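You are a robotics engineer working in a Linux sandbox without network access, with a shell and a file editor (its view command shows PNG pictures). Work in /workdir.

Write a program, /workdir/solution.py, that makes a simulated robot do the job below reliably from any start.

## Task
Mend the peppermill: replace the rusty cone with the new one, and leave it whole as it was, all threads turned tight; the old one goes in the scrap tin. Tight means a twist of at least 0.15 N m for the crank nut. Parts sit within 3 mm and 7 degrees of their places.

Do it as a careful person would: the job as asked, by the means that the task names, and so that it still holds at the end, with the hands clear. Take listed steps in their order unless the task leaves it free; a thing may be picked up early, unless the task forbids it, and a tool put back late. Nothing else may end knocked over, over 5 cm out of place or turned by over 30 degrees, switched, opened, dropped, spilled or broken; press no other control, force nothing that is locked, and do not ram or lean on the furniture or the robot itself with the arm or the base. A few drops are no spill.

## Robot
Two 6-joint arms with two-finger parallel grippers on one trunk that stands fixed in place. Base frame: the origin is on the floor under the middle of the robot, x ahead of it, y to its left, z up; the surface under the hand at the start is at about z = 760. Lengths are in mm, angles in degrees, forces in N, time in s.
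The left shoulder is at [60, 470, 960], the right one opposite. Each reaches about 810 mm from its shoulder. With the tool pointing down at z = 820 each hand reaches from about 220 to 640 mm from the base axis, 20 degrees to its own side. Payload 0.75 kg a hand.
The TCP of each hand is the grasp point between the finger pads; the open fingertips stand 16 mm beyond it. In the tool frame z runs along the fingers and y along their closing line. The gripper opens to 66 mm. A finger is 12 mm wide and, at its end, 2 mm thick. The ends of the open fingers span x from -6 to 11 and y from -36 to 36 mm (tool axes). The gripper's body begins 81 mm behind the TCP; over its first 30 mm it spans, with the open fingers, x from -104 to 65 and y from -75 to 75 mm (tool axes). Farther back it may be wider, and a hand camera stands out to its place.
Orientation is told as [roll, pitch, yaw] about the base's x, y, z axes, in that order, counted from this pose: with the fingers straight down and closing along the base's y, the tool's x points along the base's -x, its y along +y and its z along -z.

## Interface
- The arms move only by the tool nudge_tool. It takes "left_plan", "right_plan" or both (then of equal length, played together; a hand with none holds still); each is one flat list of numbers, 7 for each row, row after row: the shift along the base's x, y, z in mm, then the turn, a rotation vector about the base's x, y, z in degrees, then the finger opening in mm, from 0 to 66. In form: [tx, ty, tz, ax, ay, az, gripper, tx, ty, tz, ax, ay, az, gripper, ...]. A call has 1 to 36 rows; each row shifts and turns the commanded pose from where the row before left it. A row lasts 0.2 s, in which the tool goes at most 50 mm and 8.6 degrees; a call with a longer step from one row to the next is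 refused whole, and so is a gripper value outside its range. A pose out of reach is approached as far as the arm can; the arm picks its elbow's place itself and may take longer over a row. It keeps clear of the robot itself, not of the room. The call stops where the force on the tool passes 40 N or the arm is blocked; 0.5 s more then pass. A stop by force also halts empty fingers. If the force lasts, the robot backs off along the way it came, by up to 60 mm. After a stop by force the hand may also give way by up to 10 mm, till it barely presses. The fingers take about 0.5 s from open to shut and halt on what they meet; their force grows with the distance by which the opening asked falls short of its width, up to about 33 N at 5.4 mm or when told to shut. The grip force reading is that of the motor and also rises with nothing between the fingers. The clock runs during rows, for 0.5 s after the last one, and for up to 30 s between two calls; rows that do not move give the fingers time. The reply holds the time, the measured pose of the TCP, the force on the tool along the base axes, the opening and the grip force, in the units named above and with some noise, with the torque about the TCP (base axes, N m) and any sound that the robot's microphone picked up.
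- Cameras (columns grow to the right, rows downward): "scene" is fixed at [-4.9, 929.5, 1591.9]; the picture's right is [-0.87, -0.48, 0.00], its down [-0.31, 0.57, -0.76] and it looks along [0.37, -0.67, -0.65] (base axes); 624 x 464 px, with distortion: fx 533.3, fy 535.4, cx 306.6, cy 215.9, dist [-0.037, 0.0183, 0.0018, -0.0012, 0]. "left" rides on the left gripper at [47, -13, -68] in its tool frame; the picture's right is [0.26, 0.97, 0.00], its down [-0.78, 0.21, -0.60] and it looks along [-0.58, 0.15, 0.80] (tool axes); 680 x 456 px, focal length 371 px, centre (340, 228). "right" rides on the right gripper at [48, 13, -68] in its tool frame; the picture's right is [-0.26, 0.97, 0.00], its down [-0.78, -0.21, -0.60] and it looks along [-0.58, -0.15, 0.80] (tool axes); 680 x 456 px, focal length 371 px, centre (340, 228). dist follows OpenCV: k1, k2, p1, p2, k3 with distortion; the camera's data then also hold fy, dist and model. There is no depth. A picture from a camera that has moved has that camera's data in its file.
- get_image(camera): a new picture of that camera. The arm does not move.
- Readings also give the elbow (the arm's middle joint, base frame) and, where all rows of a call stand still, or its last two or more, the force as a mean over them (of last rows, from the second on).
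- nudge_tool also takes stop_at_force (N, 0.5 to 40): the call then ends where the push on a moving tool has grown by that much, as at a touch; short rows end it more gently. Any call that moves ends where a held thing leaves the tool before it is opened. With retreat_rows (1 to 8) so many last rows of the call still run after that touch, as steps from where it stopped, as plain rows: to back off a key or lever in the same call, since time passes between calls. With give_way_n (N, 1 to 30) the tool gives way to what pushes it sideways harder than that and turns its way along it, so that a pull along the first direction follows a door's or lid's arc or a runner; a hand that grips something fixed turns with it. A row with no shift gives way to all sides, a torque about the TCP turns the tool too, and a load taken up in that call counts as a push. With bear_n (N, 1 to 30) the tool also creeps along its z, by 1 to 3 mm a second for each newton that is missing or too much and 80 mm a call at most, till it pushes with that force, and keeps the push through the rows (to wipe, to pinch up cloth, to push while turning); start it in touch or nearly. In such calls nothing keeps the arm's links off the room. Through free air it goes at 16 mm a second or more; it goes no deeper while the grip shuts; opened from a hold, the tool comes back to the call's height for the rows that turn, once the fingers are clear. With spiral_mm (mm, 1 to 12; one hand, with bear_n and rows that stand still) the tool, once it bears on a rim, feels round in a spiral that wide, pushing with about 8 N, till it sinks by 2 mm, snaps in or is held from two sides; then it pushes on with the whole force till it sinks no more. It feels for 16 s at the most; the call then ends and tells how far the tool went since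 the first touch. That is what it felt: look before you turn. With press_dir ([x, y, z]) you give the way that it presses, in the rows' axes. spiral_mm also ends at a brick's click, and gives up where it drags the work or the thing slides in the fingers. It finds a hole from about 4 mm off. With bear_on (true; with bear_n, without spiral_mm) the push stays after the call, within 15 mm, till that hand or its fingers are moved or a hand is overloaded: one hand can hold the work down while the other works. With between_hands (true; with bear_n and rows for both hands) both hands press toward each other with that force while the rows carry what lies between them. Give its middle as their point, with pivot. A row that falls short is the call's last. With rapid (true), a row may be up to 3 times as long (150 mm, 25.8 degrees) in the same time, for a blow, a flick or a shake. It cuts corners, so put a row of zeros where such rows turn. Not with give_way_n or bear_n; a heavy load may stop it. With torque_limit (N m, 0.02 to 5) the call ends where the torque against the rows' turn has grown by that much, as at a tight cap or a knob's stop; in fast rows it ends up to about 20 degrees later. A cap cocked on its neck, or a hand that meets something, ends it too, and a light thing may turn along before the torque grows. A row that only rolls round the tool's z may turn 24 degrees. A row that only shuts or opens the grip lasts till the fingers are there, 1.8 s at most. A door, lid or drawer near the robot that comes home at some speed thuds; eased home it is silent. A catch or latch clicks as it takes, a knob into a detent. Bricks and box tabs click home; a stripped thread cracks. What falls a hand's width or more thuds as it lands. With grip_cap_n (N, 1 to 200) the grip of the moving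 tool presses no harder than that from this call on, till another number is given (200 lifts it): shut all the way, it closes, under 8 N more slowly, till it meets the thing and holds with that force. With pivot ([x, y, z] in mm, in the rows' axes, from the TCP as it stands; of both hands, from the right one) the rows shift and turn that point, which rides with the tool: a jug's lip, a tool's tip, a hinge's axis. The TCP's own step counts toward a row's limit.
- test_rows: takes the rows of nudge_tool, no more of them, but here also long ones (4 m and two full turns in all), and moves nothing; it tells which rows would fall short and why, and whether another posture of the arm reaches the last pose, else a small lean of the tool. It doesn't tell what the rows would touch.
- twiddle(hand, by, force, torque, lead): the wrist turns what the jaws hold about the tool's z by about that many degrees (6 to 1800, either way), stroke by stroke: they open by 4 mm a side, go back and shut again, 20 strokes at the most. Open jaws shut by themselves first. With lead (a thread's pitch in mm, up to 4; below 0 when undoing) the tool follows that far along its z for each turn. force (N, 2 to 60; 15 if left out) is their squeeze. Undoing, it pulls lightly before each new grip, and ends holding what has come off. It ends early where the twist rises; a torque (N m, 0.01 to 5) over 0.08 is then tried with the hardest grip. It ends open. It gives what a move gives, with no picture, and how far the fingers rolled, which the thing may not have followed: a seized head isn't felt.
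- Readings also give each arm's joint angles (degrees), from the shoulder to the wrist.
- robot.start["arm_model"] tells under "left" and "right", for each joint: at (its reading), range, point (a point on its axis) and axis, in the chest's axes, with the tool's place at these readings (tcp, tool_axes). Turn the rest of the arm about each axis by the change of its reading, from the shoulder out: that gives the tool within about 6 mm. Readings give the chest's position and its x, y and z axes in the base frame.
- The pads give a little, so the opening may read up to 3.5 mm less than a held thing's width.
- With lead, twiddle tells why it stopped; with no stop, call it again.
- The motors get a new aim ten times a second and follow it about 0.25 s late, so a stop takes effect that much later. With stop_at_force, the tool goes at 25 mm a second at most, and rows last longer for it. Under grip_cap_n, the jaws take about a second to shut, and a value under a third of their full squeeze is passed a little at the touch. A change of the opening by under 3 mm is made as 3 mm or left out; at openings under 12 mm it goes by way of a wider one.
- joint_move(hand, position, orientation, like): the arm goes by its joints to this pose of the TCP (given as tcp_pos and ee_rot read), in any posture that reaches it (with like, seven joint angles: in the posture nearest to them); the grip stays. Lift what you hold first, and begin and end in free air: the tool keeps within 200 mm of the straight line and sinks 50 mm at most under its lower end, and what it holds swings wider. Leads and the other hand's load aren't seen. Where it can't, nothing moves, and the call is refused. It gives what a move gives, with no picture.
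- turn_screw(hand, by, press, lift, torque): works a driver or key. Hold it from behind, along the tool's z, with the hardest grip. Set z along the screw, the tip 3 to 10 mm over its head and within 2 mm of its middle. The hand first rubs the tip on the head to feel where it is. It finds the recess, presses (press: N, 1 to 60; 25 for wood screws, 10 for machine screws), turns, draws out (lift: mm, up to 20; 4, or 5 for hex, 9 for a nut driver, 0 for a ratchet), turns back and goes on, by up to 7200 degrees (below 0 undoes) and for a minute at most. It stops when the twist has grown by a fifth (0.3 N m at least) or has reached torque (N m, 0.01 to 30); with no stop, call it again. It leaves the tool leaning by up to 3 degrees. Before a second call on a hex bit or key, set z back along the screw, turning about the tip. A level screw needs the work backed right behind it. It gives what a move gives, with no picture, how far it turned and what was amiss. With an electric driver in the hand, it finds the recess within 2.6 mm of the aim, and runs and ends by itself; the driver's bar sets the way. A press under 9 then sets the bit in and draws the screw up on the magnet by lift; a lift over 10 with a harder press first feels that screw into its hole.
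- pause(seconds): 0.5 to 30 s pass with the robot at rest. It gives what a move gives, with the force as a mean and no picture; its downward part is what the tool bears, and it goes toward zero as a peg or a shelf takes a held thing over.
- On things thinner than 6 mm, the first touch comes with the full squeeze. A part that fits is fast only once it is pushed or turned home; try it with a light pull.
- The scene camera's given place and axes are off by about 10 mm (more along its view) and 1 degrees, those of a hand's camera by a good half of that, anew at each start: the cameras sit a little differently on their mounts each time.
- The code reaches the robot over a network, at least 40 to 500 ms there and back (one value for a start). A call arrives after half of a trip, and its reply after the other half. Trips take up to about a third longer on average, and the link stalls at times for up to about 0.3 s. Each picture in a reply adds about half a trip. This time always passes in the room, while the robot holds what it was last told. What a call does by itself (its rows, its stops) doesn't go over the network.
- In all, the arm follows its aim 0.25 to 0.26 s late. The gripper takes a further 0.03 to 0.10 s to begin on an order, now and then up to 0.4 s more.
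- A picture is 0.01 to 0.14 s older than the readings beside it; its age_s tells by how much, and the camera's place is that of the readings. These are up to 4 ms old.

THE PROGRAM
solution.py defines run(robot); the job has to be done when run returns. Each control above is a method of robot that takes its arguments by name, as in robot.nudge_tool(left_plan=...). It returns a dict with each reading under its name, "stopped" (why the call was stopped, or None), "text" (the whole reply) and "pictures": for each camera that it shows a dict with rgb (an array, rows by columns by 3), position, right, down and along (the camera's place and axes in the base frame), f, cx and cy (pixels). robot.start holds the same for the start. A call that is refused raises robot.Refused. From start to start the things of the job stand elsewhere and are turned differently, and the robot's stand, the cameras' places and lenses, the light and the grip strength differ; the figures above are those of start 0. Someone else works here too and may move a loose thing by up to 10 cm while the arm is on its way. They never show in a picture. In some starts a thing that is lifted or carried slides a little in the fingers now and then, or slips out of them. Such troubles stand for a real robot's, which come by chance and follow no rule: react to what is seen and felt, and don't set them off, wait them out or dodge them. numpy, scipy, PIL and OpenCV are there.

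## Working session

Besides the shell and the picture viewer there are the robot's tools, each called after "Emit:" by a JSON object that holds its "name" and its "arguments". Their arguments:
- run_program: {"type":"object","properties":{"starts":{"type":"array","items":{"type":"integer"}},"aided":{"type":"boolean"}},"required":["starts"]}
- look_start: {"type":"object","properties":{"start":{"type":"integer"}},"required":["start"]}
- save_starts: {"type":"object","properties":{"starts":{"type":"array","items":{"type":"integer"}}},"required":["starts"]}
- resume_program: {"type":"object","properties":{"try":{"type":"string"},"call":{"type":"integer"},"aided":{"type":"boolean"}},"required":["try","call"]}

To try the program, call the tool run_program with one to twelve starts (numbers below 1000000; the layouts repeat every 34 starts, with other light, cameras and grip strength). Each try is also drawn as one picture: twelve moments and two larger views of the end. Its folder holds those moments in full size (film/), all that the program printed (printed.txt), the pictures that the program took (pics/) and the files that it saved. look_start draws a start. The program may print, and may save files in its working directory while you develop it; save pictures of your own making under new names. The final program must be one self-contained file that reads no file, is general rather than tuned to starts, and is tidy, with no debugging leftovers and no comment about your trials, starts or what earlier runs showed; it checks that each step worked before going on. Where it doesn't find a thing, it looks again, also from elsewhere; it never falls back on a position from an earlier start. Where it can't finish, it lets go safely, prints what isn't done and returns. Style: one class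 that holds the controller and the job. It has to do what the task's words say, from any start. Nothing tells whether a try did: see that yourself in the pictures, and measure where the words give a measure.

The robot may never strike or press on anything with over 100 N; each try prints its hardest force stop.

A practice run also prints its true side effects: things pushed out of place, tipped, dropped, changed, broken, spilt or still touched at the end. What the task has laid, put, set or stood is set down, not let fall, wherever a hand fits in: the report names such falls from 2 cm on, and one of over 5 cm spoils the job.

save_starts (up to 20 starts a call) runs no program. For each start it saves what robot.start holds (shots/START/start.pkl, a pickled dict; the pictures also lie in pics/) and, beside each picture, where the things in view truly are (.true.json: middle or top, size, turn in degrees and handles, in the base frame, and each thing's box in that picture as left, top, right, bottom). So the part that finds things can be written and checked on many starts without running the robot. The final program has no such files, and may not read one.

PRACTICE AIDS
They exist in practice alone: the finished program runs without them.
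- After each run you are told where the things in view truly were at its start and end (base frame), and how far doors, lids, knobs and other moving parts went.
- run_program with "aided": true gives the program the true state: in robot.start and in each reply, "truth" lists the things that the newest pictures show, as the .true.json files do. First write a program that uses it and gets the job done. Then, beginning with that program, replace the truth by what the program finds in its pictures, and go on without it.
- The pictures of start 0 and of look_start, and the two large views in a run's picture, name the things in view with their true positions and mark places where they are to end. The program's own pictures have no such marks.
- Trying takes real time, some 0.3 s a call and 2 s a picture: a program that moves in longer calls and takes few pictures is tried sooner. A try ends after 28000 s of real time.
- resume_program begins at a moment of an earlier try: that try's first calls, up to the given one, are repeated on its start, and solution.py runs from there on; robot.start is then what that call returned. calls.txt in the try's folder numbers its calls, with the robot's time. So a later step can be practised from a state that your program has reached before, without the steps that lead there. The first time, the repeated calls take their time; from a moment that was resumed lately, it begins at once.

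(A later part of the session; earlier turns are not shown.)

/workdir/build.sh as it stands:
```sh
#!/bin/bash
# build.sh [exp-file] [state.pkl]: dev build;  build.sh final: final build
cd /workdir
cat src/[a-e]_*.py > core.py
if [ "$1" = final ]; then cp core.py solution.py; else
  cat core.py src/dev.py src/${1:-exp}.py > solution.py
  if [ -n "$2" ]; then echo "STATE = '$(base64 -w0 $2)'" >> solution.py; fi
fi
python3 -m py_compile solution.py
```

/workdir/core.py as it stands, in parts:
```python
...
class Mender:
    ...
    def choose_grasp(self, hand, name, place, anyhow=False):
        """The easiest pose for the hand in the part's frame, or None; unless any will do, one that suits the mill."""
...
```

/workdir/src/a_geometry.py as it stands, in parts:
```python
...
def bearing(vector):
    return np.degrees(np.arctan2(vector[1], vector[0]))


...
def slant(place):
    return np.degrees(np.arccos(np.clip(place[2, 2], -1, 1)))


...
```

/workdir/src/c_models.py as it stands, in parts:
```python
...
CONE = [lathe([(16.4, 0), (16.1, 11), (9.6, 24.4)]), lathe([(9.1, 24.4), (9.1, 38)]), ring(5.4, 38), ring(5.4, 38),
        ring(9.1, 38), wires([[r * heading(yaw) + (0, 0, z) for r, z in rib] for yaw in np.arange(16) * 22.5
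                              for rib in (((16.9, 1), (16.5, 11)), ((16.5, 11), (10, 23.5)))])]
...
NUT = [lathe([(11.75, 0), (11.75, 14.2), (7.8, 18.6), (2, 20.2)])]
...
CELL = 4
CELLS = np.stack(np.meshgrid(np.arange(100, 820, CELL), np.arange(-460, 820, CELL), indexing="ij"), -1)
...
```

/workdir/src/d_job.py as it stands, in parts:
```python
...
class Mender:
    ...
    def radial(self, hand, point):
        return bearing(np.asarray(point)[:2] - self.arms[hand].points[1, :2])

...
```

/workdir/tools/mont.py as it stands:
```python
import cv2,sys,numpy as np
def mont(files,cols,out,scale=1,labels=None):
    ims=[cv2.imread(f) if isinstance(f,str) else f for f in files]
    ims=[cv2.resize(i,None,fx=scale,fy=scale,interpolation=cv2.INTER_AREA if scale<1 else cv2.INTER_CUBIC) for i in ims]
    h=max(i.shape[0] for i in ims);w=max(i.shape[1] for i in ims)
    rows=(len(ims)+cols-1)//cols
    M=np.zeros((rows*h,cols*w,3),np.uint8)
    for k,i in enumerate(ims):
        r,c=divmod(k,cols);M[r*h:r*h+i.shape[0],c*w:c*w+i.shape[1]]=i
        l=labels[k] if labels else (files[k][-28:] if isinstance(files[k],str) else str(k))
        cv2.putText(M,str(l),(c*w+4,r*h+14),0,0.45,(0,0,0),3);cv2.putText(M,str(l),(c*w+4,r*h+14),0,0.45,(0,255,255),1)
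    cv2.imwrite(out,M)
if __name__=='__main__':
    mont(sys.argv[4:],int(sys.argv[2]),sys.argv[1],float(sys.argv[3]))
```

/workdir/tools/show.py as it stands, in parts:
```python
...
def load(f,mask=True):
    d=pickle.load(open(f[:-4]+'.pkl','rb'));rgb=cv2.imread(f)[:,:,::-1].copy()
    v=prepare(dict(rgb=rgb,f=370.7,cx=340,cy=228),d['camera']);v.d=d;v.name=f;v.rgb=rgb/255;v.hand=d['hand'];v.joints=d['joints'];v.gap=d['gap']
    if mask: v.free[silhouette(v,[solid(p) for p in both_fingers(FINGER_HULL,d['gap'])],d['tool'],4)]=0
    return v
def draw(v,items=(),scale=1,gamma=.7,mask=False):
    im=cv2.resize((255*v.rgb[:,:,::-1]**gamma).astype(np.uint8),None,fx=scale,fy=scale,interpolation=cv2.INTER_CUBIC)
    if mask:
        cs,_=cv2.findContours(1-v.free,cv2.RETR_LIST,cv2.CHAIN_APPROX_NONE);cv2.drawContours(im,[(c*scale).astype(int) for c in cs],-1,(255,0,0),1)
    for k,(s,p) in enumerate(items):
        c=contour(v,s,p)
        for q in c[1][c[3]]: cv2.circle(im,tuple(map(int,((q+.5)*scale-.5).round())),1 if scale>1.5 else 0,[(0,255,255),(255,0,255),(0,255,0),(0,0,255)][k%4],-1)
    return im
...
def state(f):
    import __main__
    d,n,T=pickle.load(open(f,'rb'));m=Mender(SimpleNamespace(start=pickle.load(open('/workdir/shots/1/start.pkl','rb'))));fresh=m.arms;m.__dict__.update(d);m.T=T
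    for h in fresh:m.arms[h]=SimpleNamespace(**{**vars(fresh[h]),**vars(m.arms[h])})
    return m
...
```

```bash
cd /workdir && sed -n 1,310p src/e_job.py
```

```text
    # Finding the parts

    def ground(self, point):
        """The point under this one on which a thing would rest."""
        point = np.array([*point[:2], self.table])
        for place, shape, height in ((self.board, BOARD, 10), (self.tin, TIN, 4)):
            if place is not None and distances(carry(inv(place), [point + (0, 0, 5)]), shape)[0] < 0:
                return point + (0, 0, height)
        return point

    def postures(self, name, point, step):
        """The ways in which a part may rest at a point."""
        return [resting(name, self.ground(point), turn([0, 0, yaw]) @ turn([tilt, 0, 0])) for tilt in PARTS[name].tilts
                for yaw in (range(0, 360, step) if tilt % 180 or name == "crank" else (0,))]

    def rests(self, name, place):
        """Whether a part at this pose neither sinks into the table or the board nor floats over them."""
        board = [] if self.board is None else placed(BOARD[:1], self.board)
        return -5 < self.headroom(carry(place, PARTS[name].corners), board).min() < 14

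    def candidates(self, views, name):
        """The poses at which a part seems to lie in these views, the likeliest first."""
        tin = [] if self.tin is None or name == "old cone" else placed(TIN, self.tin)
        shape, views = PARTS[name].shape, [self.aimed(view, self.known(spare=name) + tin) for view in views]
        seen, bare = self.tally(views, bare_table, 8)
        near = norm(CELLS - self.arms[views[0].hand].points[1, :2], axis=2) < 680
        odd = ndimage.binary_opening(seen & near & (bare < 0.5) & self.surface, iterations=2)
        points = self.cells(15)[::10, ::10][ndimage.maximum_filter(odd, 10)[::10, ::10]]
        shown = [covering(view, view.free > 0, points, 90) / norm(points - view.camera[:3, 3], axis=1) for view in views]
        fits = []
        for index, view in enumerate(views):
            guesses = [guess for point in points[np.argmax(shown, axis=0) == index]
                       for guess in self.postures(name, point, 30)]
            fits += locate(view, shape, guesses, 36, LOOSE, 6) if guesses else []
        fits = [(score, *refine(views, shape, place, LOOSE)) for score, place in fits]
        places = []
        for _, _, place in sorted(fits, key=lambda fit: -fit[0] - fit[1]):
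            point = middle(name, place)
            if (charted(self.surface, point) and self.rests(name, place)
                    and all(norm(point - middle(name, other)) > 35 for other in places)):
                places.append(place)
        return places[:3]

    def examine(self, hand, name, guess):
        """Looks closely, from two sides, at where a part is thought to be; gives its pose or None."""
        shape, point = PARTS[name].shape, middle(name, guess)
        views = [self.watch(hand, point, 125, swing, lean) for swing, lean in ((-30, 0), (30, 14))]
        fits, sure = [refine(views, shape, guess, (3, 3, 2, 2, 2, 6))], PARTS[name].sure
        if fits[0][0] < sure + 0.14 or slant(guess) > 8:
            guesses = [guess] + self.postures(name, point, 20)
            fits += [refine(views, shape, place, LOOSE) for view in views
                     for _, place in locate(view, shape, guesses, 45, LOOSE, 4)]
        for score, place in sorted(fits, key=SCORE, reverse=True):
            self.note("examine", name, score, place)
            if score < sure + 0.02:
                break
            if self.rests(name, place):
                return upright(place[:3, 3], bearing(place[:, 0])) if slant(place) < 8 else place
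        return None

    def guesses(self, hand, name):
        """Where a part may be: where it last was, then round there or round the board, then anywhere on the table."""
        if name in self.places:
            yield self.places[name]
        near = self.places.pop(name, self.board if name == "new cone" else None)
        if near is not None:
            yield from self.candidates([self.watch(hand, near[:3, 3], 210, swing) for swing in (-45, 35)], name)
        views = self.sweep(hand, self.setbacks)
        if hand == LEFT:
            self.spot_board(views)
        yield from self.candidates(views, name)

    def find(self, hand, name):
        self.set_gap(hand, OPEN)
        for guess in self.guesses(hand, name):
            place = self.examine(hand, name, guess)
            if place is not None:
                self.places[name] = place
                return
        raise Trouble(f"the {name} was not found")

    def find_tin(self):
        self.set_gap(RIGHT, OPEN)
        for attempt in range(3):
            if self.tin is not None:
                views = [self.watch(RIGHT, self.tin[:3, 3], 170, swing) for swing in (-25, 25)]
                score, tin = refine(views, TIN, self.tin, (6, 6, 2, 1, 1, 5))
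                self.note("tin", "", score, tin)
                if score > SURE:
                    self.tin = tin
                    return
            self.spot_tin(self.sweep(RIGHT, attempt))
        raise Trouble("the tin was not found")

    def track_mill(self, view):
        """Follows the mill from where it was last seen."""
        arm, loose = self.arms[view.hand], [name for name in ("crank", "nut") if name in self.fitted]
        covers = [body for name in loose for body in placed(PARTS[name].shape, self.part_on_mill(name))]
        covers += placed(PARTS[arm.held].shape, self.tool(view.hand) @ arm.grip) if arm.held else []
        view, shape = self.aimed(view, covers), self.mill_shape(without=loose)
        score, place = refine([view], shape, self.mill, (3, 3, 1.5, 0.4, 0.4, 2), shown=0.1 if arm.held else 0.3)
        if score < SURE:
            score, place = locate(view, shape, [self.mill @ upright((0, 0, 0), yaw) for yaw in (-15, 0, 15)], 70,
                                  (10, 10, 2, 0.4, 0.4, 8))[0]
        self.note("mill", "", score, place)
        if score < SURE - 0.06:
            raise Trouble("the mill is not where it was")
        self.mill = upright(carry(place, (0, 0, 165)) - (0, 0, 165), bearing(place[:, 0]))

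    def find_mill(self):
        for attempt in range(3):
            try:
                return self.track_mill(self.watch(LEFT, carry(self.mill, (0, 0, 95)), 260))
            except Trouble:
                yaw = bearing(self.mill[:, 0])
                self.spot_mill(self.sweep(LEFT, attempt))
                self.mill = upright(self.mill[:3, 3], yaw + wrapped(bearing(self.mill[:, 0]) - yaw, 90))
                self.home = self.mill[:3, 3]
        raise Trouble("the mill was not found")

    def sight_on_shaft(self, view, name, heights):
        """How far over its seat a part is on the shaft, trying these heights; None if it isn't seen there."""
        spread = (0.5, 0.5, 2, 2, 4, 5) if name == "crank" else (0.4, 0.4, 2, 1.5, 1.5, 1)
        seat = raised(self.mill, PARTS[name].seat)
        score, place = max((refine([view], PARTS[name].shape, raised(seat, height) @ droop, spread, (6, 3, 3))
                            for height in heights for droop in DROOPS[:3 if name == "crank" else 1]), key=SCORE)
        self.note("shaft", name, score, place)
        return place[2, 3] - seat[2, 3] if score > PARTS[name].sure else None

    def measure_grip(self, view):
        """Finds how the held part lies in the fingers; tells whether it was seen there."""
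        arm, tool = self.arms[view.hand], self.tool(view.hand)
        shape, guess = PARTS[arm.held].shape, tool @ arm.grip
        score, place = refine([view], shape, guess, (1.5, 1.5, 2, 4, 4, 3))
        if score < PARTS[arm.held].sure + 0.14:
            pivots = [tool @ pose((0, 0, PINCH), turn([0, tilt, 0])) @ pose((0, 0, -PINCH)) @ arm.grip
                      for tilt in range(-30, 31, 10)]
            score, place = max([(score, place)] + locate(view, shape, pivots, 30, (4, 4, 4, 8, 8, 8)), key=SCORE)
        self.note("grip", arm.held, score, place)
        if score > PARTS[arm.held].sure:
            arm.grip = inv(tool) @ place
        return score > PARTS[arm.held].sure

    # Handling the parts

    def seating(self, name, grip):
        """The hand's pose that puts a part on its seat, turned as it was if the arm allows; None if it can't."""
        part = PARTS[name]
        for yaw in (0,) if name == "crank" else sorted(range(-180, 180, 15), key=abs):
            target = self.mill @ upright((0, 0, part.seat), yaw) @ inv(grip)
            if all(self.reaches(LEFT, raised(target, height)) for height in (PIN_TOP + 10 - part.seat, 0)):
                return target
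        return None

    def grasps(self, hand, name, place, holds):
        """The poses of the hand, in the part's frame, that pinch it at these holds, the easiest first."""
        standing, radial = slant(place) < 8, self.radial(hand, place[:3, 3])
        yaws = np.arange(0, 360, 15) + radial - bearing(place[:, 0]) * standing
        leans = (0, 4, 8, 12, 16, 22, 30) if standing else (0, 15, 30, 45, 60, 70, *range(90, 181, 15))

        def effort(grasp):
            target, lean = place @ grasp, 180 - slant(grasp)
            return (lean + 180 - slant(target) + abs(wrapped(bearing(target[:, 1]) - 90 - radial)) / 8
                    + 60 * abs(target[2, 1]) + (200 + lean / 2) * (lean > STEEPEST))

        grasps = [grasping(hold, yaw, lean * side) for hold in holds for lean in leans for side in (1, -1)
                  for yaw in ((0, 180) if name == "crank" and not hold[0] else yaws)]
        return sorted((grasp for grasp in grasps if slant(place @ grasp) > 120), key=effort)

    def choose_grasp(self, hand, name, place, anyhow=False):
        """The easiest pose for the hand in the part's frame, or None; unless any will do, one that suits the mill."""
        on_shaft, holds = name in self.fitted, PARTS[name].holds
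        rise = PIN_TOP + 10 - (place[2, 3] - self.mill[2, 3]) if on_shaft else 35
        fitting = not (anyhow or on_shaft or name == "old cone" or slant(place) > 8)
        grasps = self.grasps(hand, name, place, holds if anyhow or slant(place) > 60 else holds[:1])
        for spare in ([], ["board", "tin"])[:1 + anyhow]:
            solids = self.obstacles([name] + ["mill"] * on_shaft + spare)
            for grasp in grasps:
                if (self.fits(hand, place @ grasp, opening(girth(name, grasp)), solids, rise)
                        and not (fitting and self.seating(name, inv(grasp)) is None)):
                    return grasp
        return None

    def choose_spot(self, hand, name):
        """A pose on the bare table, as near upright as may be, at which the hand can leave what it holds.

        The old cone goes between the arms."""
        grasp, part, passing = inv(self.arms[hand].grip), PARTS[name], name == "old cone"
        points = self.cells(0)[::4, ::4][self.room[::4, ::4] > 28]
        start = self.tool(hand)[:3, 3]
        effort = (norm((points - start)[:, :2], axis=1) - 2 * np.minimum(charted(self.room, points), 60)
                  + 3 * (np.abs(points[:, 1]) if passing else np.maximum(130 - points[:, 1], 0)))
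        solids, neighbours = self.obstacles(), self.obstacles(spare=["board", "tin"])
        lean, axis = 180 - slant(grasp), np.cross(grasp[:3, 2], (0, 0, -1))
        tilts = [np.clip(lean - 42, 0, part.topple)] * (lean < part.topple + 49) + [
            tilt for tilt in part.tilts if tilt > part.topple and abs(tilt - lean) < 55] + [lean]

        def suits(place, room):
            corners, rights = carry(place, part.corners[::3]), slant(place) < part.topple + 1
            if (charted(self.room, corners).min() < 14 or distances(corners, solids).min() < 10
                    or distances(corners, neighbours).min() < room
                    or not self.fits(hand, raised(place @ grasp, 4), opening(self.arms[hand].width), solids)):
                return False
            if rights and not passing or slant(place) > 115:
                return True
            again = self.choose_grasp(RIGHT if passing and rights else hand, name, place)
            return again is not None and slant(again) > 180 - STEEPEST

        for tilt, room in product(tilts, (55, 35)):
            for point in points[np.argsort(effort)][:900]:
                if distances(point[None] + (0, 0, 10), neighbours)[0] > room + 12:
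                    for swing in (0, 45, -45, 90, -90, 135, -135, 180):
                        yaw = self.radial(hand, point) + swing - (bearing(grasp[:, 1]) - 90)
                        place = resting(name, point, turn([0, 0, yaw]) @ turn(axis / (norm(axis) + 1e-9) * tilt))
                        if suits(place, room):
                            return place
        raise Trouble(f"there is no room for the {name}")

    def pick(self, hand, name):
        """Takes a part from the table or off the shaft, and gives the pose at which it was."""
        arm, part, on_shaft = self.arms[hand], PARTS[name], name in self.fitted
        self.handled = name
        if not on_shaft:
            self.find(hand, name)
        place = self.part_on_mill(name) if on_shaft else self.places[name]
        grasp = self.choose_grasp(hand, name, place)
        grasp = self.choose_grasp(hand, name, place, anyhow=True) if grasp is None else grasp
        if grasp is None:
            self.in_the_way = min(set(self.places) - {name}, default=None,
                                  key=lambda other: norm((self.places[other] - place)[:2, 3]))
            raise Trouble(f"the hand cannot get at the {name}")
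        self.set_gap(hand, opening(girth(name, grasp)))
        self.travel(hand, raised(place @ grasp, 35))
        view = self.look(hand)
        if on_shaft:
            self.track_mill(view)
            place = self.part_on_mill(name)
        else:
            score, place = refine([view], part.shape, place, (2, 2, 0.7, 0.5, 0.5, 2))
            self.note("hover", name, score, place)
            if score < part.sure:
                raise Trouble(f"the {name} is not where it was")
        target = place @ grasp
        self.move(hand, raised(target, 20))
        self.settle(hand, raised(target, 20), 1.5, 4)
        if self.lower(hand, target, (8, 0)) is not None:
            raise Trouble(f"the fingers met something on their way to the {name}")
        self.settle(hand, target, 0.9, 1.6)
        if not self.pinch(hand, girth(name, grasp)):
            raise Trouble(f"the fingers missed the {name}")
        self.note("closed", name, 0, target)
        arm.held, arm.grip = name, inv(self.tool(hand)) @ place
        self.places.pop(name, None)
        if on_shaft:
            self.draw_off(name, target)
        else:
            self.move(hand, raised(target, 18))
        self.check_hold(hand)
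        self.measure_grip(self.look(hand))
        return place

    def draw_off(self, name, target):
        """Lifts the held part off the shaft, having seen that the mill stays behind."""
        height, level = self.fitted.pop(name), self.mill[2, 3]
        self.move(LEFT, raised(target, 7), stride=4, touching=True)
        mill, view = self.mill, self.look(LEFT)
        self.track_mill(view)
        if self.mill[2, 3] > level + 3:
            self.move(LEFT, target, stride=3, touching=True)
            self.release(LEFT)
            self.mill, self.fitted[name] = mill, min(height, THREAD - 2)
            raise Trouble(f"the {name} is still fast on the shaft")
        self.move(LEFT, raised(target, PIN_TOP + 10 - PARTS[name].seat - height))

    def check_hold(self, hand):
        if not self.holds(hand):
            raise Trouble(f"the {self.arms[hand].held} has slipped out of the fingers")

    def set_down(self, hand, place):
        """Stands the held part at a pose and takes the hand away; one that isn't seen in the hand is felt down."""
        arm = self.arms[hand]
        name = arm.held
        self.travel(hand, raised(place, 25) @ inv(arm.grip))
        self.check_hold(hand)
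        target, seen = place @ inv(arm.grip), self.measure_grip(self.look(hand))
        if seen and slant(inv(place) @ target @ arm.grip) < 15:
            target = place @ inv(arm.grip)
        else:
            place = resting(name, self.ground(place[:3, 3]), (target @ arm.grip)[:3, :3])
            target = place @ inv(arm.grip)
        self.settle(hand, raised(target, 18), 2.5, 4)
        stuck = self.lower(hand, target, (5, -1) if seen else range(12, -13, -4))
        self.note("down", name, stuck or 0, target)
        if seen and stuck is not None and stuck > 7:
            self.room[norm(CELLS - place[:2, 3], axis=2) < 50] = 0
            raise Trouble(f"something is in the way of the {name}")
        self.release(hand)
        rights = slant(place) < PARTS[name].topple + 2
        self.places[name] = upright(self.ground(place[:3, 3]), bearing(place[:, 0])) if rights else place
        self.move(hand, raised(target, 30))

    def park(self, hand):
        self.set_down(hand, self.choose_spot(hand, self.arms[hand].held))

    def slip_on(self, name):
        """Lets the held part down the shaft on to its seat; where it is held up, it is tried a little to the side."""
        arm, part = self.arms[LEFT], PARTS[name]
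        rest, height = THREAD * (name == "nut"), PIN_TOP + 6 - part.seat
        target = self.seating(name, arm.grip)
```

```bash
cd /workdir && sed -n 310,620p src/e_job.py
```

```text
        target = self.seating(name, arm.grip)
        if target is None:
            raise Trouble(f"the {name} lies askew in the fingers")
        self.travel(LEFT, raised(target, height + 6))
        for offset in FEELERS:
            self.check_hold(LEFT)
            view = self.look(LEFT)
            seen = self.measure_grip(view)
            self.track_mill(view)
            target = self.seating(name, arm.grip)
            if target is None or not seen:
                raise Trouble(f"the {name} lies askew in the fingers")
            target = pose(offset) @ target
            self.settle(LEFT, raised(target, height), 0.5, 2.5)
            self.note("aimed", name, 0, raised(target, height))
            stops = [step - part.seat - 5 for step in part.steps if rest + 5 < step - part.seat < height + 3]
            stuck = self.lower(LEFT, target, stops + [rest - 1.5])
            self.note("lowered", name, stuck or 0, target)
            if stuck is None or stuck < rest + 4.5:
                self.release(LEFT)
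                self.fitted[name] = rest
                self.move(LEFT, raised(target, rest + 35))
                return
            height = stuck + 3
            self.move(LEFT, raised(target, height), touching=True)
        raise Trouble(f"the {name} does not go down the shaft")

    def inspect(self, name):
        """Looks whether a part is on the shaft, and how far over its seat."""
        self.fitted.pop(name, None)
        view = self.watch(LEFT, carry(self.mill, (0, 0, PARTS[name].seat + 10)), 240,
                          (0, 35, -35)[self.setbacks % 3], 10)
        heights = np.arange(0, PIN_TOP + 2 - PARTS[name].seat, 4)
        height = self.sight_on_shaft(view, name, heights)
        if height is not None:
            self.fitted[name] = height
        self.track_mill(view)
        if height is not None:
            height = self.sight_on_shaft(view, name, [height])
            self.fitted[name] = height if height is None or height > 3.5 or name == "nut" else 0.0
        if self.fitted.get(name) is None:
            self.fitted.pop(name, None)
        return self.fitted.get(name)

    # The nut

    def over_nut(self, roll):
        """The hand's pose for turning the nut, as upright as the arm's reach allows, with the last joint at roll.

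        It is a little toward the mill's first place, so that stroke after stroke does not walk the mill away."""
        drift = (self.mill[:3, 3] - self.home) * (1, 1, 0)
        place = pose(-drift * min(0.25, 2 / (norm(drift) + 1e-9))) @ self.part_on_mill("nut")
        yaw = self.radial(LEFT, place[:3, 3])
        for lean in range(12):
            target = pointing(carry(place, (0, 0, 12)), yaw, lean) @ pose((0, 0, -PINCH))
            if norm(self.outreach(LEFT, target)) < STRETCH + 4:
                break
        return shifted(target, np.array([0, 0, 0, 0, 0, roll - self.joints_for(LEFT, target)[5]]))

    def grip_nut(self, roll):
        """Takes the nut, clear of the crank, with the last joint at roll, having looked at how high it stands."""
        self.move(LEFT, self.over_nut(roll), stride=20)
        view = self.look(LEFT)
        self.track_mill(view)
        height = self.sight_on_shaft(view, "nut", [self.fitted["nut"]])
        if height is None:
            raise Trouble("the nut is not seen on the shaft")
        self.fitted["nut"] = max(height, 0)
        for _ in range(3):
            self.settle(LEFT, self.over_nut(roll), 0.6, 1.6)
            gripped = self.pinch(LEFT, NUT_WIDTH)
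            self.note("nut", "", height, self.over_nut(roll))
            if gripped and -3 < (self.tool(LEFT) - self.over_nut(roll))[2, 3] < 4:
                return
            self.release(LEFT)
        raise Trouble("the fingers missed the nut")

    def bear_down(self):
        """Presses the mill on to the table by its nut, so that it does not turn along.

        The shoulder and the elbow alone do that, for the wrist would also push sideways."""
        arm = self.arms[LEFT]
        sag = self.slack(LEFT, arm.joints)[0]
        self.send(LEFT, [kinematics(arm, arm.joints + sag - 1.5 * (sag - arm.bias) * (0, 1, 1, 0, 0, 0))[0]] * 2)

    def approach_nut(self):
        self.handled = "nut"
        self.set_gap(LEFT, opening(NUT_WIDTH))
        self.travel(LEFT, raised(self.over_nut(0), 30))
        self.track_mill(self.look(LEFT))
        self.move(LEFT, raised(self.over_nut(0), 22))
        self.settle(LEFT, raised(self.over_nut(0), 22), 1.5, 4)
        if self.lower(LEFT, self.over_nut(0), (8, 0)) is not None:
            raise Trouble("the fingers met something on their way to the nut")

    def leave_nut(self):
        self.move(LEFT, self.over_nut(0), stride=20)
        self.move(LEFT, raised(self.over_nut(0), 30))

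    def unscrew(self):
        """Breaks the nut loose by two short turns, and runs it up the thread till it is free."""
        self.approach_nut()
        for angle in (-25, -40) if self.fitted["nut"] < 1 else ():
            self.grip_nut(self.arms[LEFT].joints[5])
            self.bear_down()
            self.roll(LEFT, angle)
            self.note("moments", "", 0, [self.reply["left_moment"][2]])
            self.release(LEFT)
        turned = self.fitted["nut"] / PITCH * 360
        while turned < (THREAD / PITCH + 1.2) * 360:
            self.grip_nut(STROKE / 2)
            self.roll(LEFT, -STROKE, PITCH * STROKE / 360)
            self.release(LEFT)
            turned += STROKE
            self.fitted["nut"] = min(self.fitted["nut"] + PITCH * STROKE / 360, THREAD)
        if self.fitted["nut"] < THREAD - 1.5:
            raise Trouble("the nut does not come up the thread")
        self.fitted["nut"] = THREAD
        self.leave_nut()
        self.face_crank([self.watch(LEFT, carry(self.mill, (0, 0, 165)), 270)])

    def twist(self, angle):
        """Turns the nut on by a step, and gives the moment against that."""
        self.roll(LEFT, angle, -PITCH * angle / 360)
        return self.reply["left_moment"][2]

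    def screw(self):
        """Screws the nut down, in small steps toward the end, till it resists; then tightens it."""
        self.approach_nut()
        moments, start = [], self.fitted["nut"]
        for stroke in range(14):
            self.grip_nut(-STROKE / 2)
            if stroke == 5 and self.fitted["nut"] > max(start - 1.5, THREAD / 2):
                self.release(LEFT)
                self.leave_nut()
                self.put_on("nut")
                raise Trouble("the nut does not catch the thread")
            steps, seated = 6 if self.fitted["nut"] > 2.6 else 18, False
            for _ in range(steps):
                moments.append(self.twist(STROKE / steps))
                seated = moments[-1] > min(np.median(moments), IDLE) + 0.1
                if seated:
                    break
            self.note("moments", "", 0, moments[-steps:])
            self.release(LEFT)
            if not seated:
                self.fitted["nut"] = max(self.fitted["nut"] - PITCH * STROKE / 360, 0)
            elif any(self.tighten(min(np.median(moments), IDLE)) > TIGHT for _ in range(2)):
                self.tight = self.fitted["nut"] < 2.5
                self.leave_nut()
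                if self.tight:
                    return
                break
        raise Trouble("the nut does not come tight on its seat")

    def tighten(self, idle):
        """Takes the seated nut by its flats and turns it on; gives the twist that it bore."""
        self.grip_nut(wrapped(self.arms[LEFT].joints[5], FACET) - FACET)
        start = self.tool(LEFT)[:3, 3]
        self.bear_down()
        moments = [self.twist(4) - idle for _ in range(3)]
        while len(moments) < 12 and norm(self.tool(LEFT)[:3, 3] - start) < 3.5 and np.mean(moments[-3:]) < FIRM:
            moments.append(self.twist(4) - idle)
        self.note("moments", "", norm(self.tool(LEFT)[:3, 3] - start), moments)
        self.release(LEFT)
        return np.mean(sorted(moments)[-3:])

    # The job

    def scrap(self):
        """The right hand stands the old cone in the tin; the left hand first brings it within that hand's reach."""
        name = self.handled = "old cone"
        if name not in self.places or self.choose_grasp(RIGHT, name, self.places[name]) is None:
            self.find(self.finder(), name)
            if self.choose_grasp(RIGHT, name, self.places[name], anyhow=True) is None:
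                self.scrapped = self.in_tin(self.places[name])
                if not self.scrapped:
                    self.pick(LEFT, name)
                    self.park(LEFT)
                return
        self.find_tin()
        self.pick(RIGHT, name)
        self.set_down(RIGHT, self.spot_in_tin())
        self.find(RIGHT, name)
        self.find_tin()
        self.scrapped = self.in_tin(self.places[name])

    def finder(self):
        """The hand that looks for the old cone: the nearer one, or each in turn when it is lost."""
        place = self.places.get("old cone")
        return (LEFT, RIGHT)[self.setbacks % 2 if place is None else int(place[1, 3] < 0)]

    def in_tin(self, place):
        return self.tin is not None and (np.abs(carry(inv(self.tin), middle("old cone", place))) < (45, 35, 35)).all()

    def spot_in_tin(self):
        grasp, solids = inv(self.arms[RIGHT].grip), self.obstacles(spare=["tin"])
        radial = self.radial(RIGHT, self.tin[:3, 3])
        point = self.ground(self.tin[:3, 3])
        for tilt in (0, 8, 16, 30):
            for swing in (0, 45, -45, 90, -90, 180):
                rotation = turn(heading(radial - 90) * tilt) @ turn([0, 0, radial + swing + 90 - bearing(grasp[:, 1])])
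                place = resting("old cone", point, rotation)
                if self.fits(RIGHT, place @ grasp, opening(self.arms[RIGHT].width), solids):
                    return place
        raise Trouble("the hand cannot reach into the tin")

    def take_apart(self):
        top = max(self.fitted, key=["old cone", *STACK].index)
        if top == "nut" and self.fitted["nut"] < THREAD:
            self.unscrew()
        else:
            self.pick(LEFT, top)
            self.park(LEFT)

    def seated(self, name):
        return self.fitted.get(name, np.inf) <= (THREAD + 3 if name == "nut" else 0)

    def put_on(self, name):
        """Fits a part; one that doesn't stand upright is first stood up, to be taken anew."""
        place = self.pick(LEFT, name)
        if slant(place) > 8 or self.arms[LEFT].width != PARTS[name].holds[0][2]:
            return self.park(LEFT)
        self.slip_on(name)
        if self.inspect(name) is None:
            self.places[name] = self.part_on_mill(name)
        if not self.seated(name):
            raise Trouble(f"the {name} is not on its seat")

    def next_step(self):
        """What has to be done next, or None."""
        if "old cone" in self.fitted:
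            if "new cone" not in self.places:
                return lambda: self.find(LEFT, "new cone")
            if slant(self.places["new cone"]) > 8:
                return lambda: self.put_on("new cone")
            return self.take_apart
        if not self.scrapped:
            return self.scrap
        for name in STACK:
            if not self.seated(name):
                return lambda: self.put_on(name)
        return None if self.tight else self.screw

    def empty_hand(self, hand):
        """Stands aside what the hand still holds and lifts it clear; notes where a part that slipped out was lost."""
        arm = self.arms[hand]
        if arm.held and not self.holds(hand):
            self.places[arm.held], arm.held = upright(self.ground(self.tool(hand)[:3, 3])), None
        if arm.held:
            self.park(hand)
        elif arm.gap == 0:
            self.release(hand)
        self.move(hand, raised(self.tool(hand), np.clip(self.table + 250 - self.tool(hand)[2, 3], 0, 60)))
        self.set_gap(hand, OPEN)

    def recover(self):
        """Empties the hand and looks at the mill again, where the part last handled may be; makes room if need be."""
        self.empty_hand(self.busy)
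        self.find_mill()
        name, other, self.in_the_way = self.handled, self.in_the_way, None
        if name and norm((self.places.get(name, self.mill) - self.mill)[:2, 3]) < 40 and not (
                name == "new cone" and "old cone" in self.fitted):
            if self.inspect(name) is not None:
                self.places.pop(name, None)
        if other and other != "old cone":
            self.pick(LEFT, other)
            self.park(LEFT)

    def withdraw(self):
        """Lets go of everything and takes the hands away."""
        for _ in range(3):
            try:
                self.empty_hand(self.busy)
                return self.travel(self.busy, ASIDE[self.busy])
            except Trouble as trouble:
                print(f"While withdrawing: {trouble}.")

    def undone(self):
        missing = [f"the {name} is not in its place" for name in STACK if not self.seated(name)]
        return (["the old cone is not in the tin"] * (not self.scrapped) + missing
                + ["the nut is not tightened"] * (not self.tight))

    def mend(self):
        """Works step by step; after a setback it takes stock and goes on from there."""
        step = self.survey
        for _ in range(70):
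            try:
                step()
                step = self.next_step()
            except Trouble as trouble:
                self.note("trouble", str(trouble), 0, None)
                print(f"Setback: {trouble}.")
                self.setbacks += 1
                step = self.recover if self.ready else self.survey
            if step is None or self.setbacks > 14:
                break
        self.withdraw()
        print("Not done: " + "; ".join(self.undone()) + "." if self.undone() else "The peppermill is mended.")

    def note(self, *a):
        pass


def run(robot):
    Mender(robot).mend()
```

```bash
cd /workdir && cat tools/t3.py tools/show.py tools/lg.sh tools/moved.py
```

```text
from show import *
m=state('runs/032_start10/state_910.pkl')
p=m.places['new cone']; print(p, m.places['nut'][:3,3], m.radial('left',p[:3,3]), bearing(p[:,2]), m.table)
print(m.choose_grasp('left','new cone',p))
nut=m.places.pop('nut'); g=m.choose_grasp('left','new cone',p); print(g if g is None else (180-slant(g),180-slant(p@g)))
m.walls*=0; g=m.choose_grasp('left','new cone',p); print(g if g is None else (180-slant(g),180-slant(p@g)))
m.places['nut']=nut; g=m.choose_grasp('left','new cone',p); print(g if g is None else (180-slant(g),180-slant(p@g)))
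v=load('runs/032_start10/v910.png');w=load('runs/032_start10/v908.png')
mont([draw(x,[(CONE,p),(NUT,nut)]) for x in (v,w)],2,'v/a.png')
import sys,pickle,glob; sys.path[:0]=['/workdir','/workdir/tools']
from core import *
from mont import mont
np.set_printoptions(suppress=True,precision=2,linewidth=160)
def load(f,mask=True):
    d=pickle.load(open(f[:-4]+'.pkl','rb'));rgb=cv2.imread(f)[:,:,::-1].copy()
    v=prepare(dict(rgb=rgb,f=370.7,cx=340,cy=228),d['camera']);v.d=d;v.name=f;v.rgb=rgb/255;v.hand=d['hand'];v.joints=d['joints'];v.gap=d['gap']
    if mask: v.free[silhouette(v,[solid(p) for p in both_fingers(FINGER_HULL,d['gap'])],d['tool'],4)]=0
    return v
def draw(v,items=(),scale=1,gamma=.7,mask=False):
    im=cv2.resize((255*v.rgb[:,:,::-1]**gamma).astype(np.uint8),None,fx=scale,fy=scale,interpolation=cv2.INTER_CUBIC)
    if mask:
        cs,_=cv2.findContours(1-v.free,cv2.RETR_LIST,cv2.CHAIN_APPROX_NONE);cv2.drawContours(im,[(c*scale).astype(int) for c in cs],-1,(255,0,0),1)
    for k,(s,p) in enumerate(items):
        c=contour(v,s,p)
        for q in c[1][c[3]]: cv2.circle(im,tuple(map(int,((q+.5)*scale-.5).round())),1 if scale>1.5 else 0,[(0,255,255),(255,0,255),(0,255,0),(0,0,255)][k%4],-1)
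    return im
def millshape(f): return Mender.mill_shape(SimpleNamespace(fitted=f))

def state(f):
    import __main__
    d,n,T=pickle.load(open(f,'rb'));m=Mender(SimpleNamespace(start=pickle.load(open('/workdir/shots/1/start.pkl','rb'))));fresh=m.arms;m.__dict__.update(d);m.T=T
    for h in fresh:m.arms[h]=SimpleNamespace(**{**vars(fresh[h]),**vars(m.arms[h])})
    return m
def reaim(m,v):
    A=m.arms[v.d['hand']];tool=pose(A.shift)@kinematics(A,v.d['joints']+A.offsets)[0];v.camera=tool@A.mount;v.free[:]=1
    v.free[silhouette(v,[solid(p) for p in both_fingers(FINGER_HULL,v.d['gap'])],tool,4)]=0;return v
#!/bin/bash
# lg.sh N [grep -v pattern]
for d in $(ls -d /workdir/runs/* | tail -$1); do echo "## $d"; grep -Ev "${2:-^$}" $d/log.txt | sed 's/  */ /g' | cut -c1-130; done
import pickle,numpy as np,sys
c=pickle.load(open(sys.argv[1]+'/calls.pkl','rb'))
names=sys.argv[2].split(','); thr=float(sys.argv[3]); lo=int(sys.argv[4]) if len(sys.argv)>4 else 0; hi=int(sys.argv[5]) if len(sys.argv)>5 else 1e9
last={}
for n,k,a,r in c:
    for t in r.get('truth',[]):
        if 'centre' in t and t['name'] in names:
            p=np.array(t['centre']+[t['yaw'],t['tilt']])
            if t['name'] not in last or np.linalg.norm(p-last[t['name']])>thr:
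                if lo<=n<=hi: print(n,t['name'],p.astype(int))
                last[t['name']]=p
```

```bash
cd /workdir && cat > tools/t4.py <<'E'
from show import *
import time
m=state('runs/032_start10/state_910.pkl')
p=m.places['new cone']; print(p, m.places['nut'][:3,3], m.radial('left',p[:3,3]), bearing(p[:,2]), m.table)
t=time.time();g=m.choose_grasp('left','new cone',p,True); print(g if g is None else (180-slant(g),180-slant(p@g)),time.time()-t)
# wall chart around
i,j=np.round((p[:2,3]-CELLS[0,0])/CELL).astype(int)
print(m.walls[i-10:i+30:2,j-20:j+21:4].astype(int))
v=load('runs/032_start10/v910.png');w=load('runs/032_start10/v908.png')
mont([draw(x,[(CONE,p),(NUT,m.places['nut'])]) for x in (v,w)],2,'v/a.png')
for t in m.T.values(): print(t)
E
cd /workdir && PYTHONPATH=tools python3 tools/t4.py
```

```text
Traceback (most recent call last):
  File "/workdir/tools/t4.py", line 1, in <module>
    from show import *
  File "/workdir/tools/show.py", line 2, in <module>
    from core import *
  File "/workdir/core.py", line 7, in <module>
    import cv2
ModuleNotFoundError: No module named 'cv2'
```

View /workdir/v/a.png

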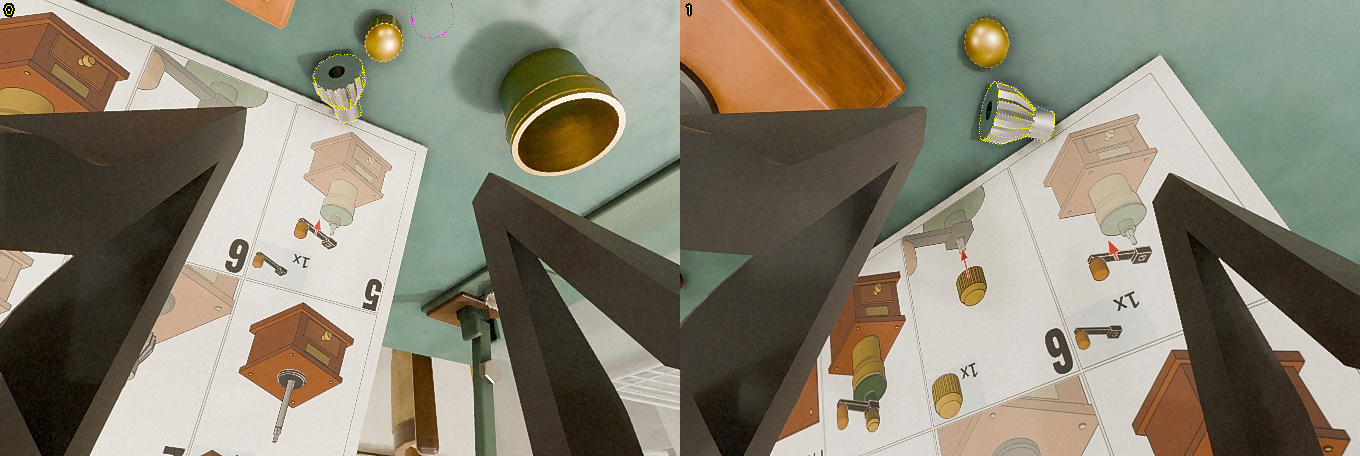

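```bash
cd /workdir && python3 tools/t4.py
```

```text
[[ -0.52   0.2    0.83 533.26]
 [  0.86   0.12   0.5  234.67]
 [  0.     0.97  -0.24 778.41]
 [  0.     0.     0.     1.  ]] [484.   276.   759.59] -26.454139344860874 31.173634531081298 759.5906674272172
None 0.47329068183898926
[[  0   0   0   0   0   0   0   0   0   0   0]
 [  0   0   0   0   0   0   0   0   0   0   0]
 [  0   0   0   0   0   0   0   0   0   0   0]
 [  0   0   0   0   0   0   0   0   0   0   0]
 [  0   0   0   0   0   0   0   0   0   0   0]
 [  0   0   0   0   0   0   0   0   0   0   0]
 [  0   0   0   0   0   0   0   0   0   0   0]
 [  0   0   0   0   0   0   0   0   0   0   0]
 [  0   0   0   0   0   0   0   0   0   0   0]
 [  8   8   8   8   8   0   0   0   0   0   0]
 [ 24  24  24  24  22  16  16   8  16   8   8]
 [ 40  40  40  40  35  32  32  24  32  24  24]
 [ 56  56  56  56  50  48  48  40  46  40  40]
 [ 72  72  72  72  65  64  64  56  60  56  46]
 [ 88  88  88  88  81  80  78  72  75  72  50]
 [104 104 104 104  97  96  93  88  91  86  57]
 [120 120 120 120 113 112 108 104 106  93  64]
 [136 136 136 136 128 128 124 120 122  98  68]
 [152 152 152 151 144 144 139 136 134 104  73]
 [168 168 168 167 160 160 155 152 139 108  78]]
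{'name': 'peppermill', 'centre': [425.0, 153.0, 851.0], 'size': [114.0, 126.0, 183.0], 'yaw': -97.0, 'tilt': 0, 'foot_top_z': [760.0, 943.0]}
{'name': 'new cone', 'centre': [547.0, 244.0, 774.0], 'size': [34.0, 34.0, 38.0], 'yaw': -14.0, 'tilt': 105, 'foot_top_z': [749.0, 799.0]}
{'name': 'brass hopper', 'centre': [498.0, 372.0, 790.0], 'size': [60.0, 60.0, 60.0], 'yaw': -69.0, 'tilt': 0, 'foot_top_z': [760.0, 820.0]}
{'name': 'hopper lid', 'centre': [272.0, 294.0, 774.0], 'size': [62.0, 62.0, 28.0], 'yaw': -96.0, 'tilt': 0, 'foot_top_z': [760.0, 788.0]}
{'name': 'mill crank', 'centre': [291.0, 149.0, 777.0], 'size': [87.0, 22.0, 35.0], 'yaw': 81.0, 'tilt': 0, 'foot_top_z': [760.0, 795.0]}
{'name': 'crank nut', 'centre': [505.0, 256.0, 770.0], 'size': [24.0, 24.0, 20.0], 'yaw': -52.0, 'tilt': 0, 'foot_top_z': [760.0, 780.0]}
{'name': 'scrap', 'top': [419.0, -100.0, 764.0], 'size': [104.0, 84.0], 'yaw': -114.0}
{'name': 'spares board', 'centre': [373.0, 363.0, 771.0], 'size': [100.0, 100.0, 22.0], 'yaw': -84.0, 'tilt': 0, 'foot_top_z': [760.0, 782.0]}
{'name': 'scrap tin', 'centre': [419.0, -100.0, 772.0], 'size': [110.0, 90.0, 25.0], 'yaw': -114.0, 'tilt': 0, 'foot_top_z': [760.0, 785.0]}
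{'name': 'peppermill leaflet', 'centre': [654.0, 110.0, 893.0], 'size': [420.0, 193.0, 265.0], 'yaw': -94.0, 'tilt': 0, 'foot_top_z': [760.0, 1025.0]}
{'name': 'nutcracker lever', 'centre': [792.0, 503.0, 960.0], 'handles': [[809.0, 500.0, 1056.0]], 'moves': 'turns', 'axis': [0.14, 0.99, 0.0], 'pivot': [765.0, 506.0, 804.0], 'now': 100.0, 'shut_open': [0.0, 100.0]}
{'name': 'nutcracker', 'centre': [654.0, 522.0, 789.0], 'size': [90.0, 345.0, 58.0], 'yaw': -98.0, 'tilt': 0, 'foot_top_z': [760.0, 818.0]}
{'name': 'rusty cone', 'centre': [423.0, -98.0, 783.0], 'size': [34.0, 34.0, 38.0], 'yaw': -113.0, 'tilt': 0, 'foot_top_z': [764.0, 802.0]}
{'name': 'crisper box', 'centre': [725.0, 706.0, 846.0], 'size': [200.0, 400.0, 170.0], 'yaw': -90.0, 'tilt': 0, 'foot_top_z': [760.0, 933.0]}
{'name': 'coffee mill crank', 'centre': [900.0, 136.0, 997.0], 'handles': [[900.0, 118.0, 1020.0]], 'moves': 'turns', 'axis': [0.0, 1.0, 0.0], 'pivot': [900.0, 168.0, 930.0], 'now': 0.0, 'shut_open': [0.0, 360.0]}
```

```bash
cd /workdir && ./build.sh && echo ok
```

```text
ok
```

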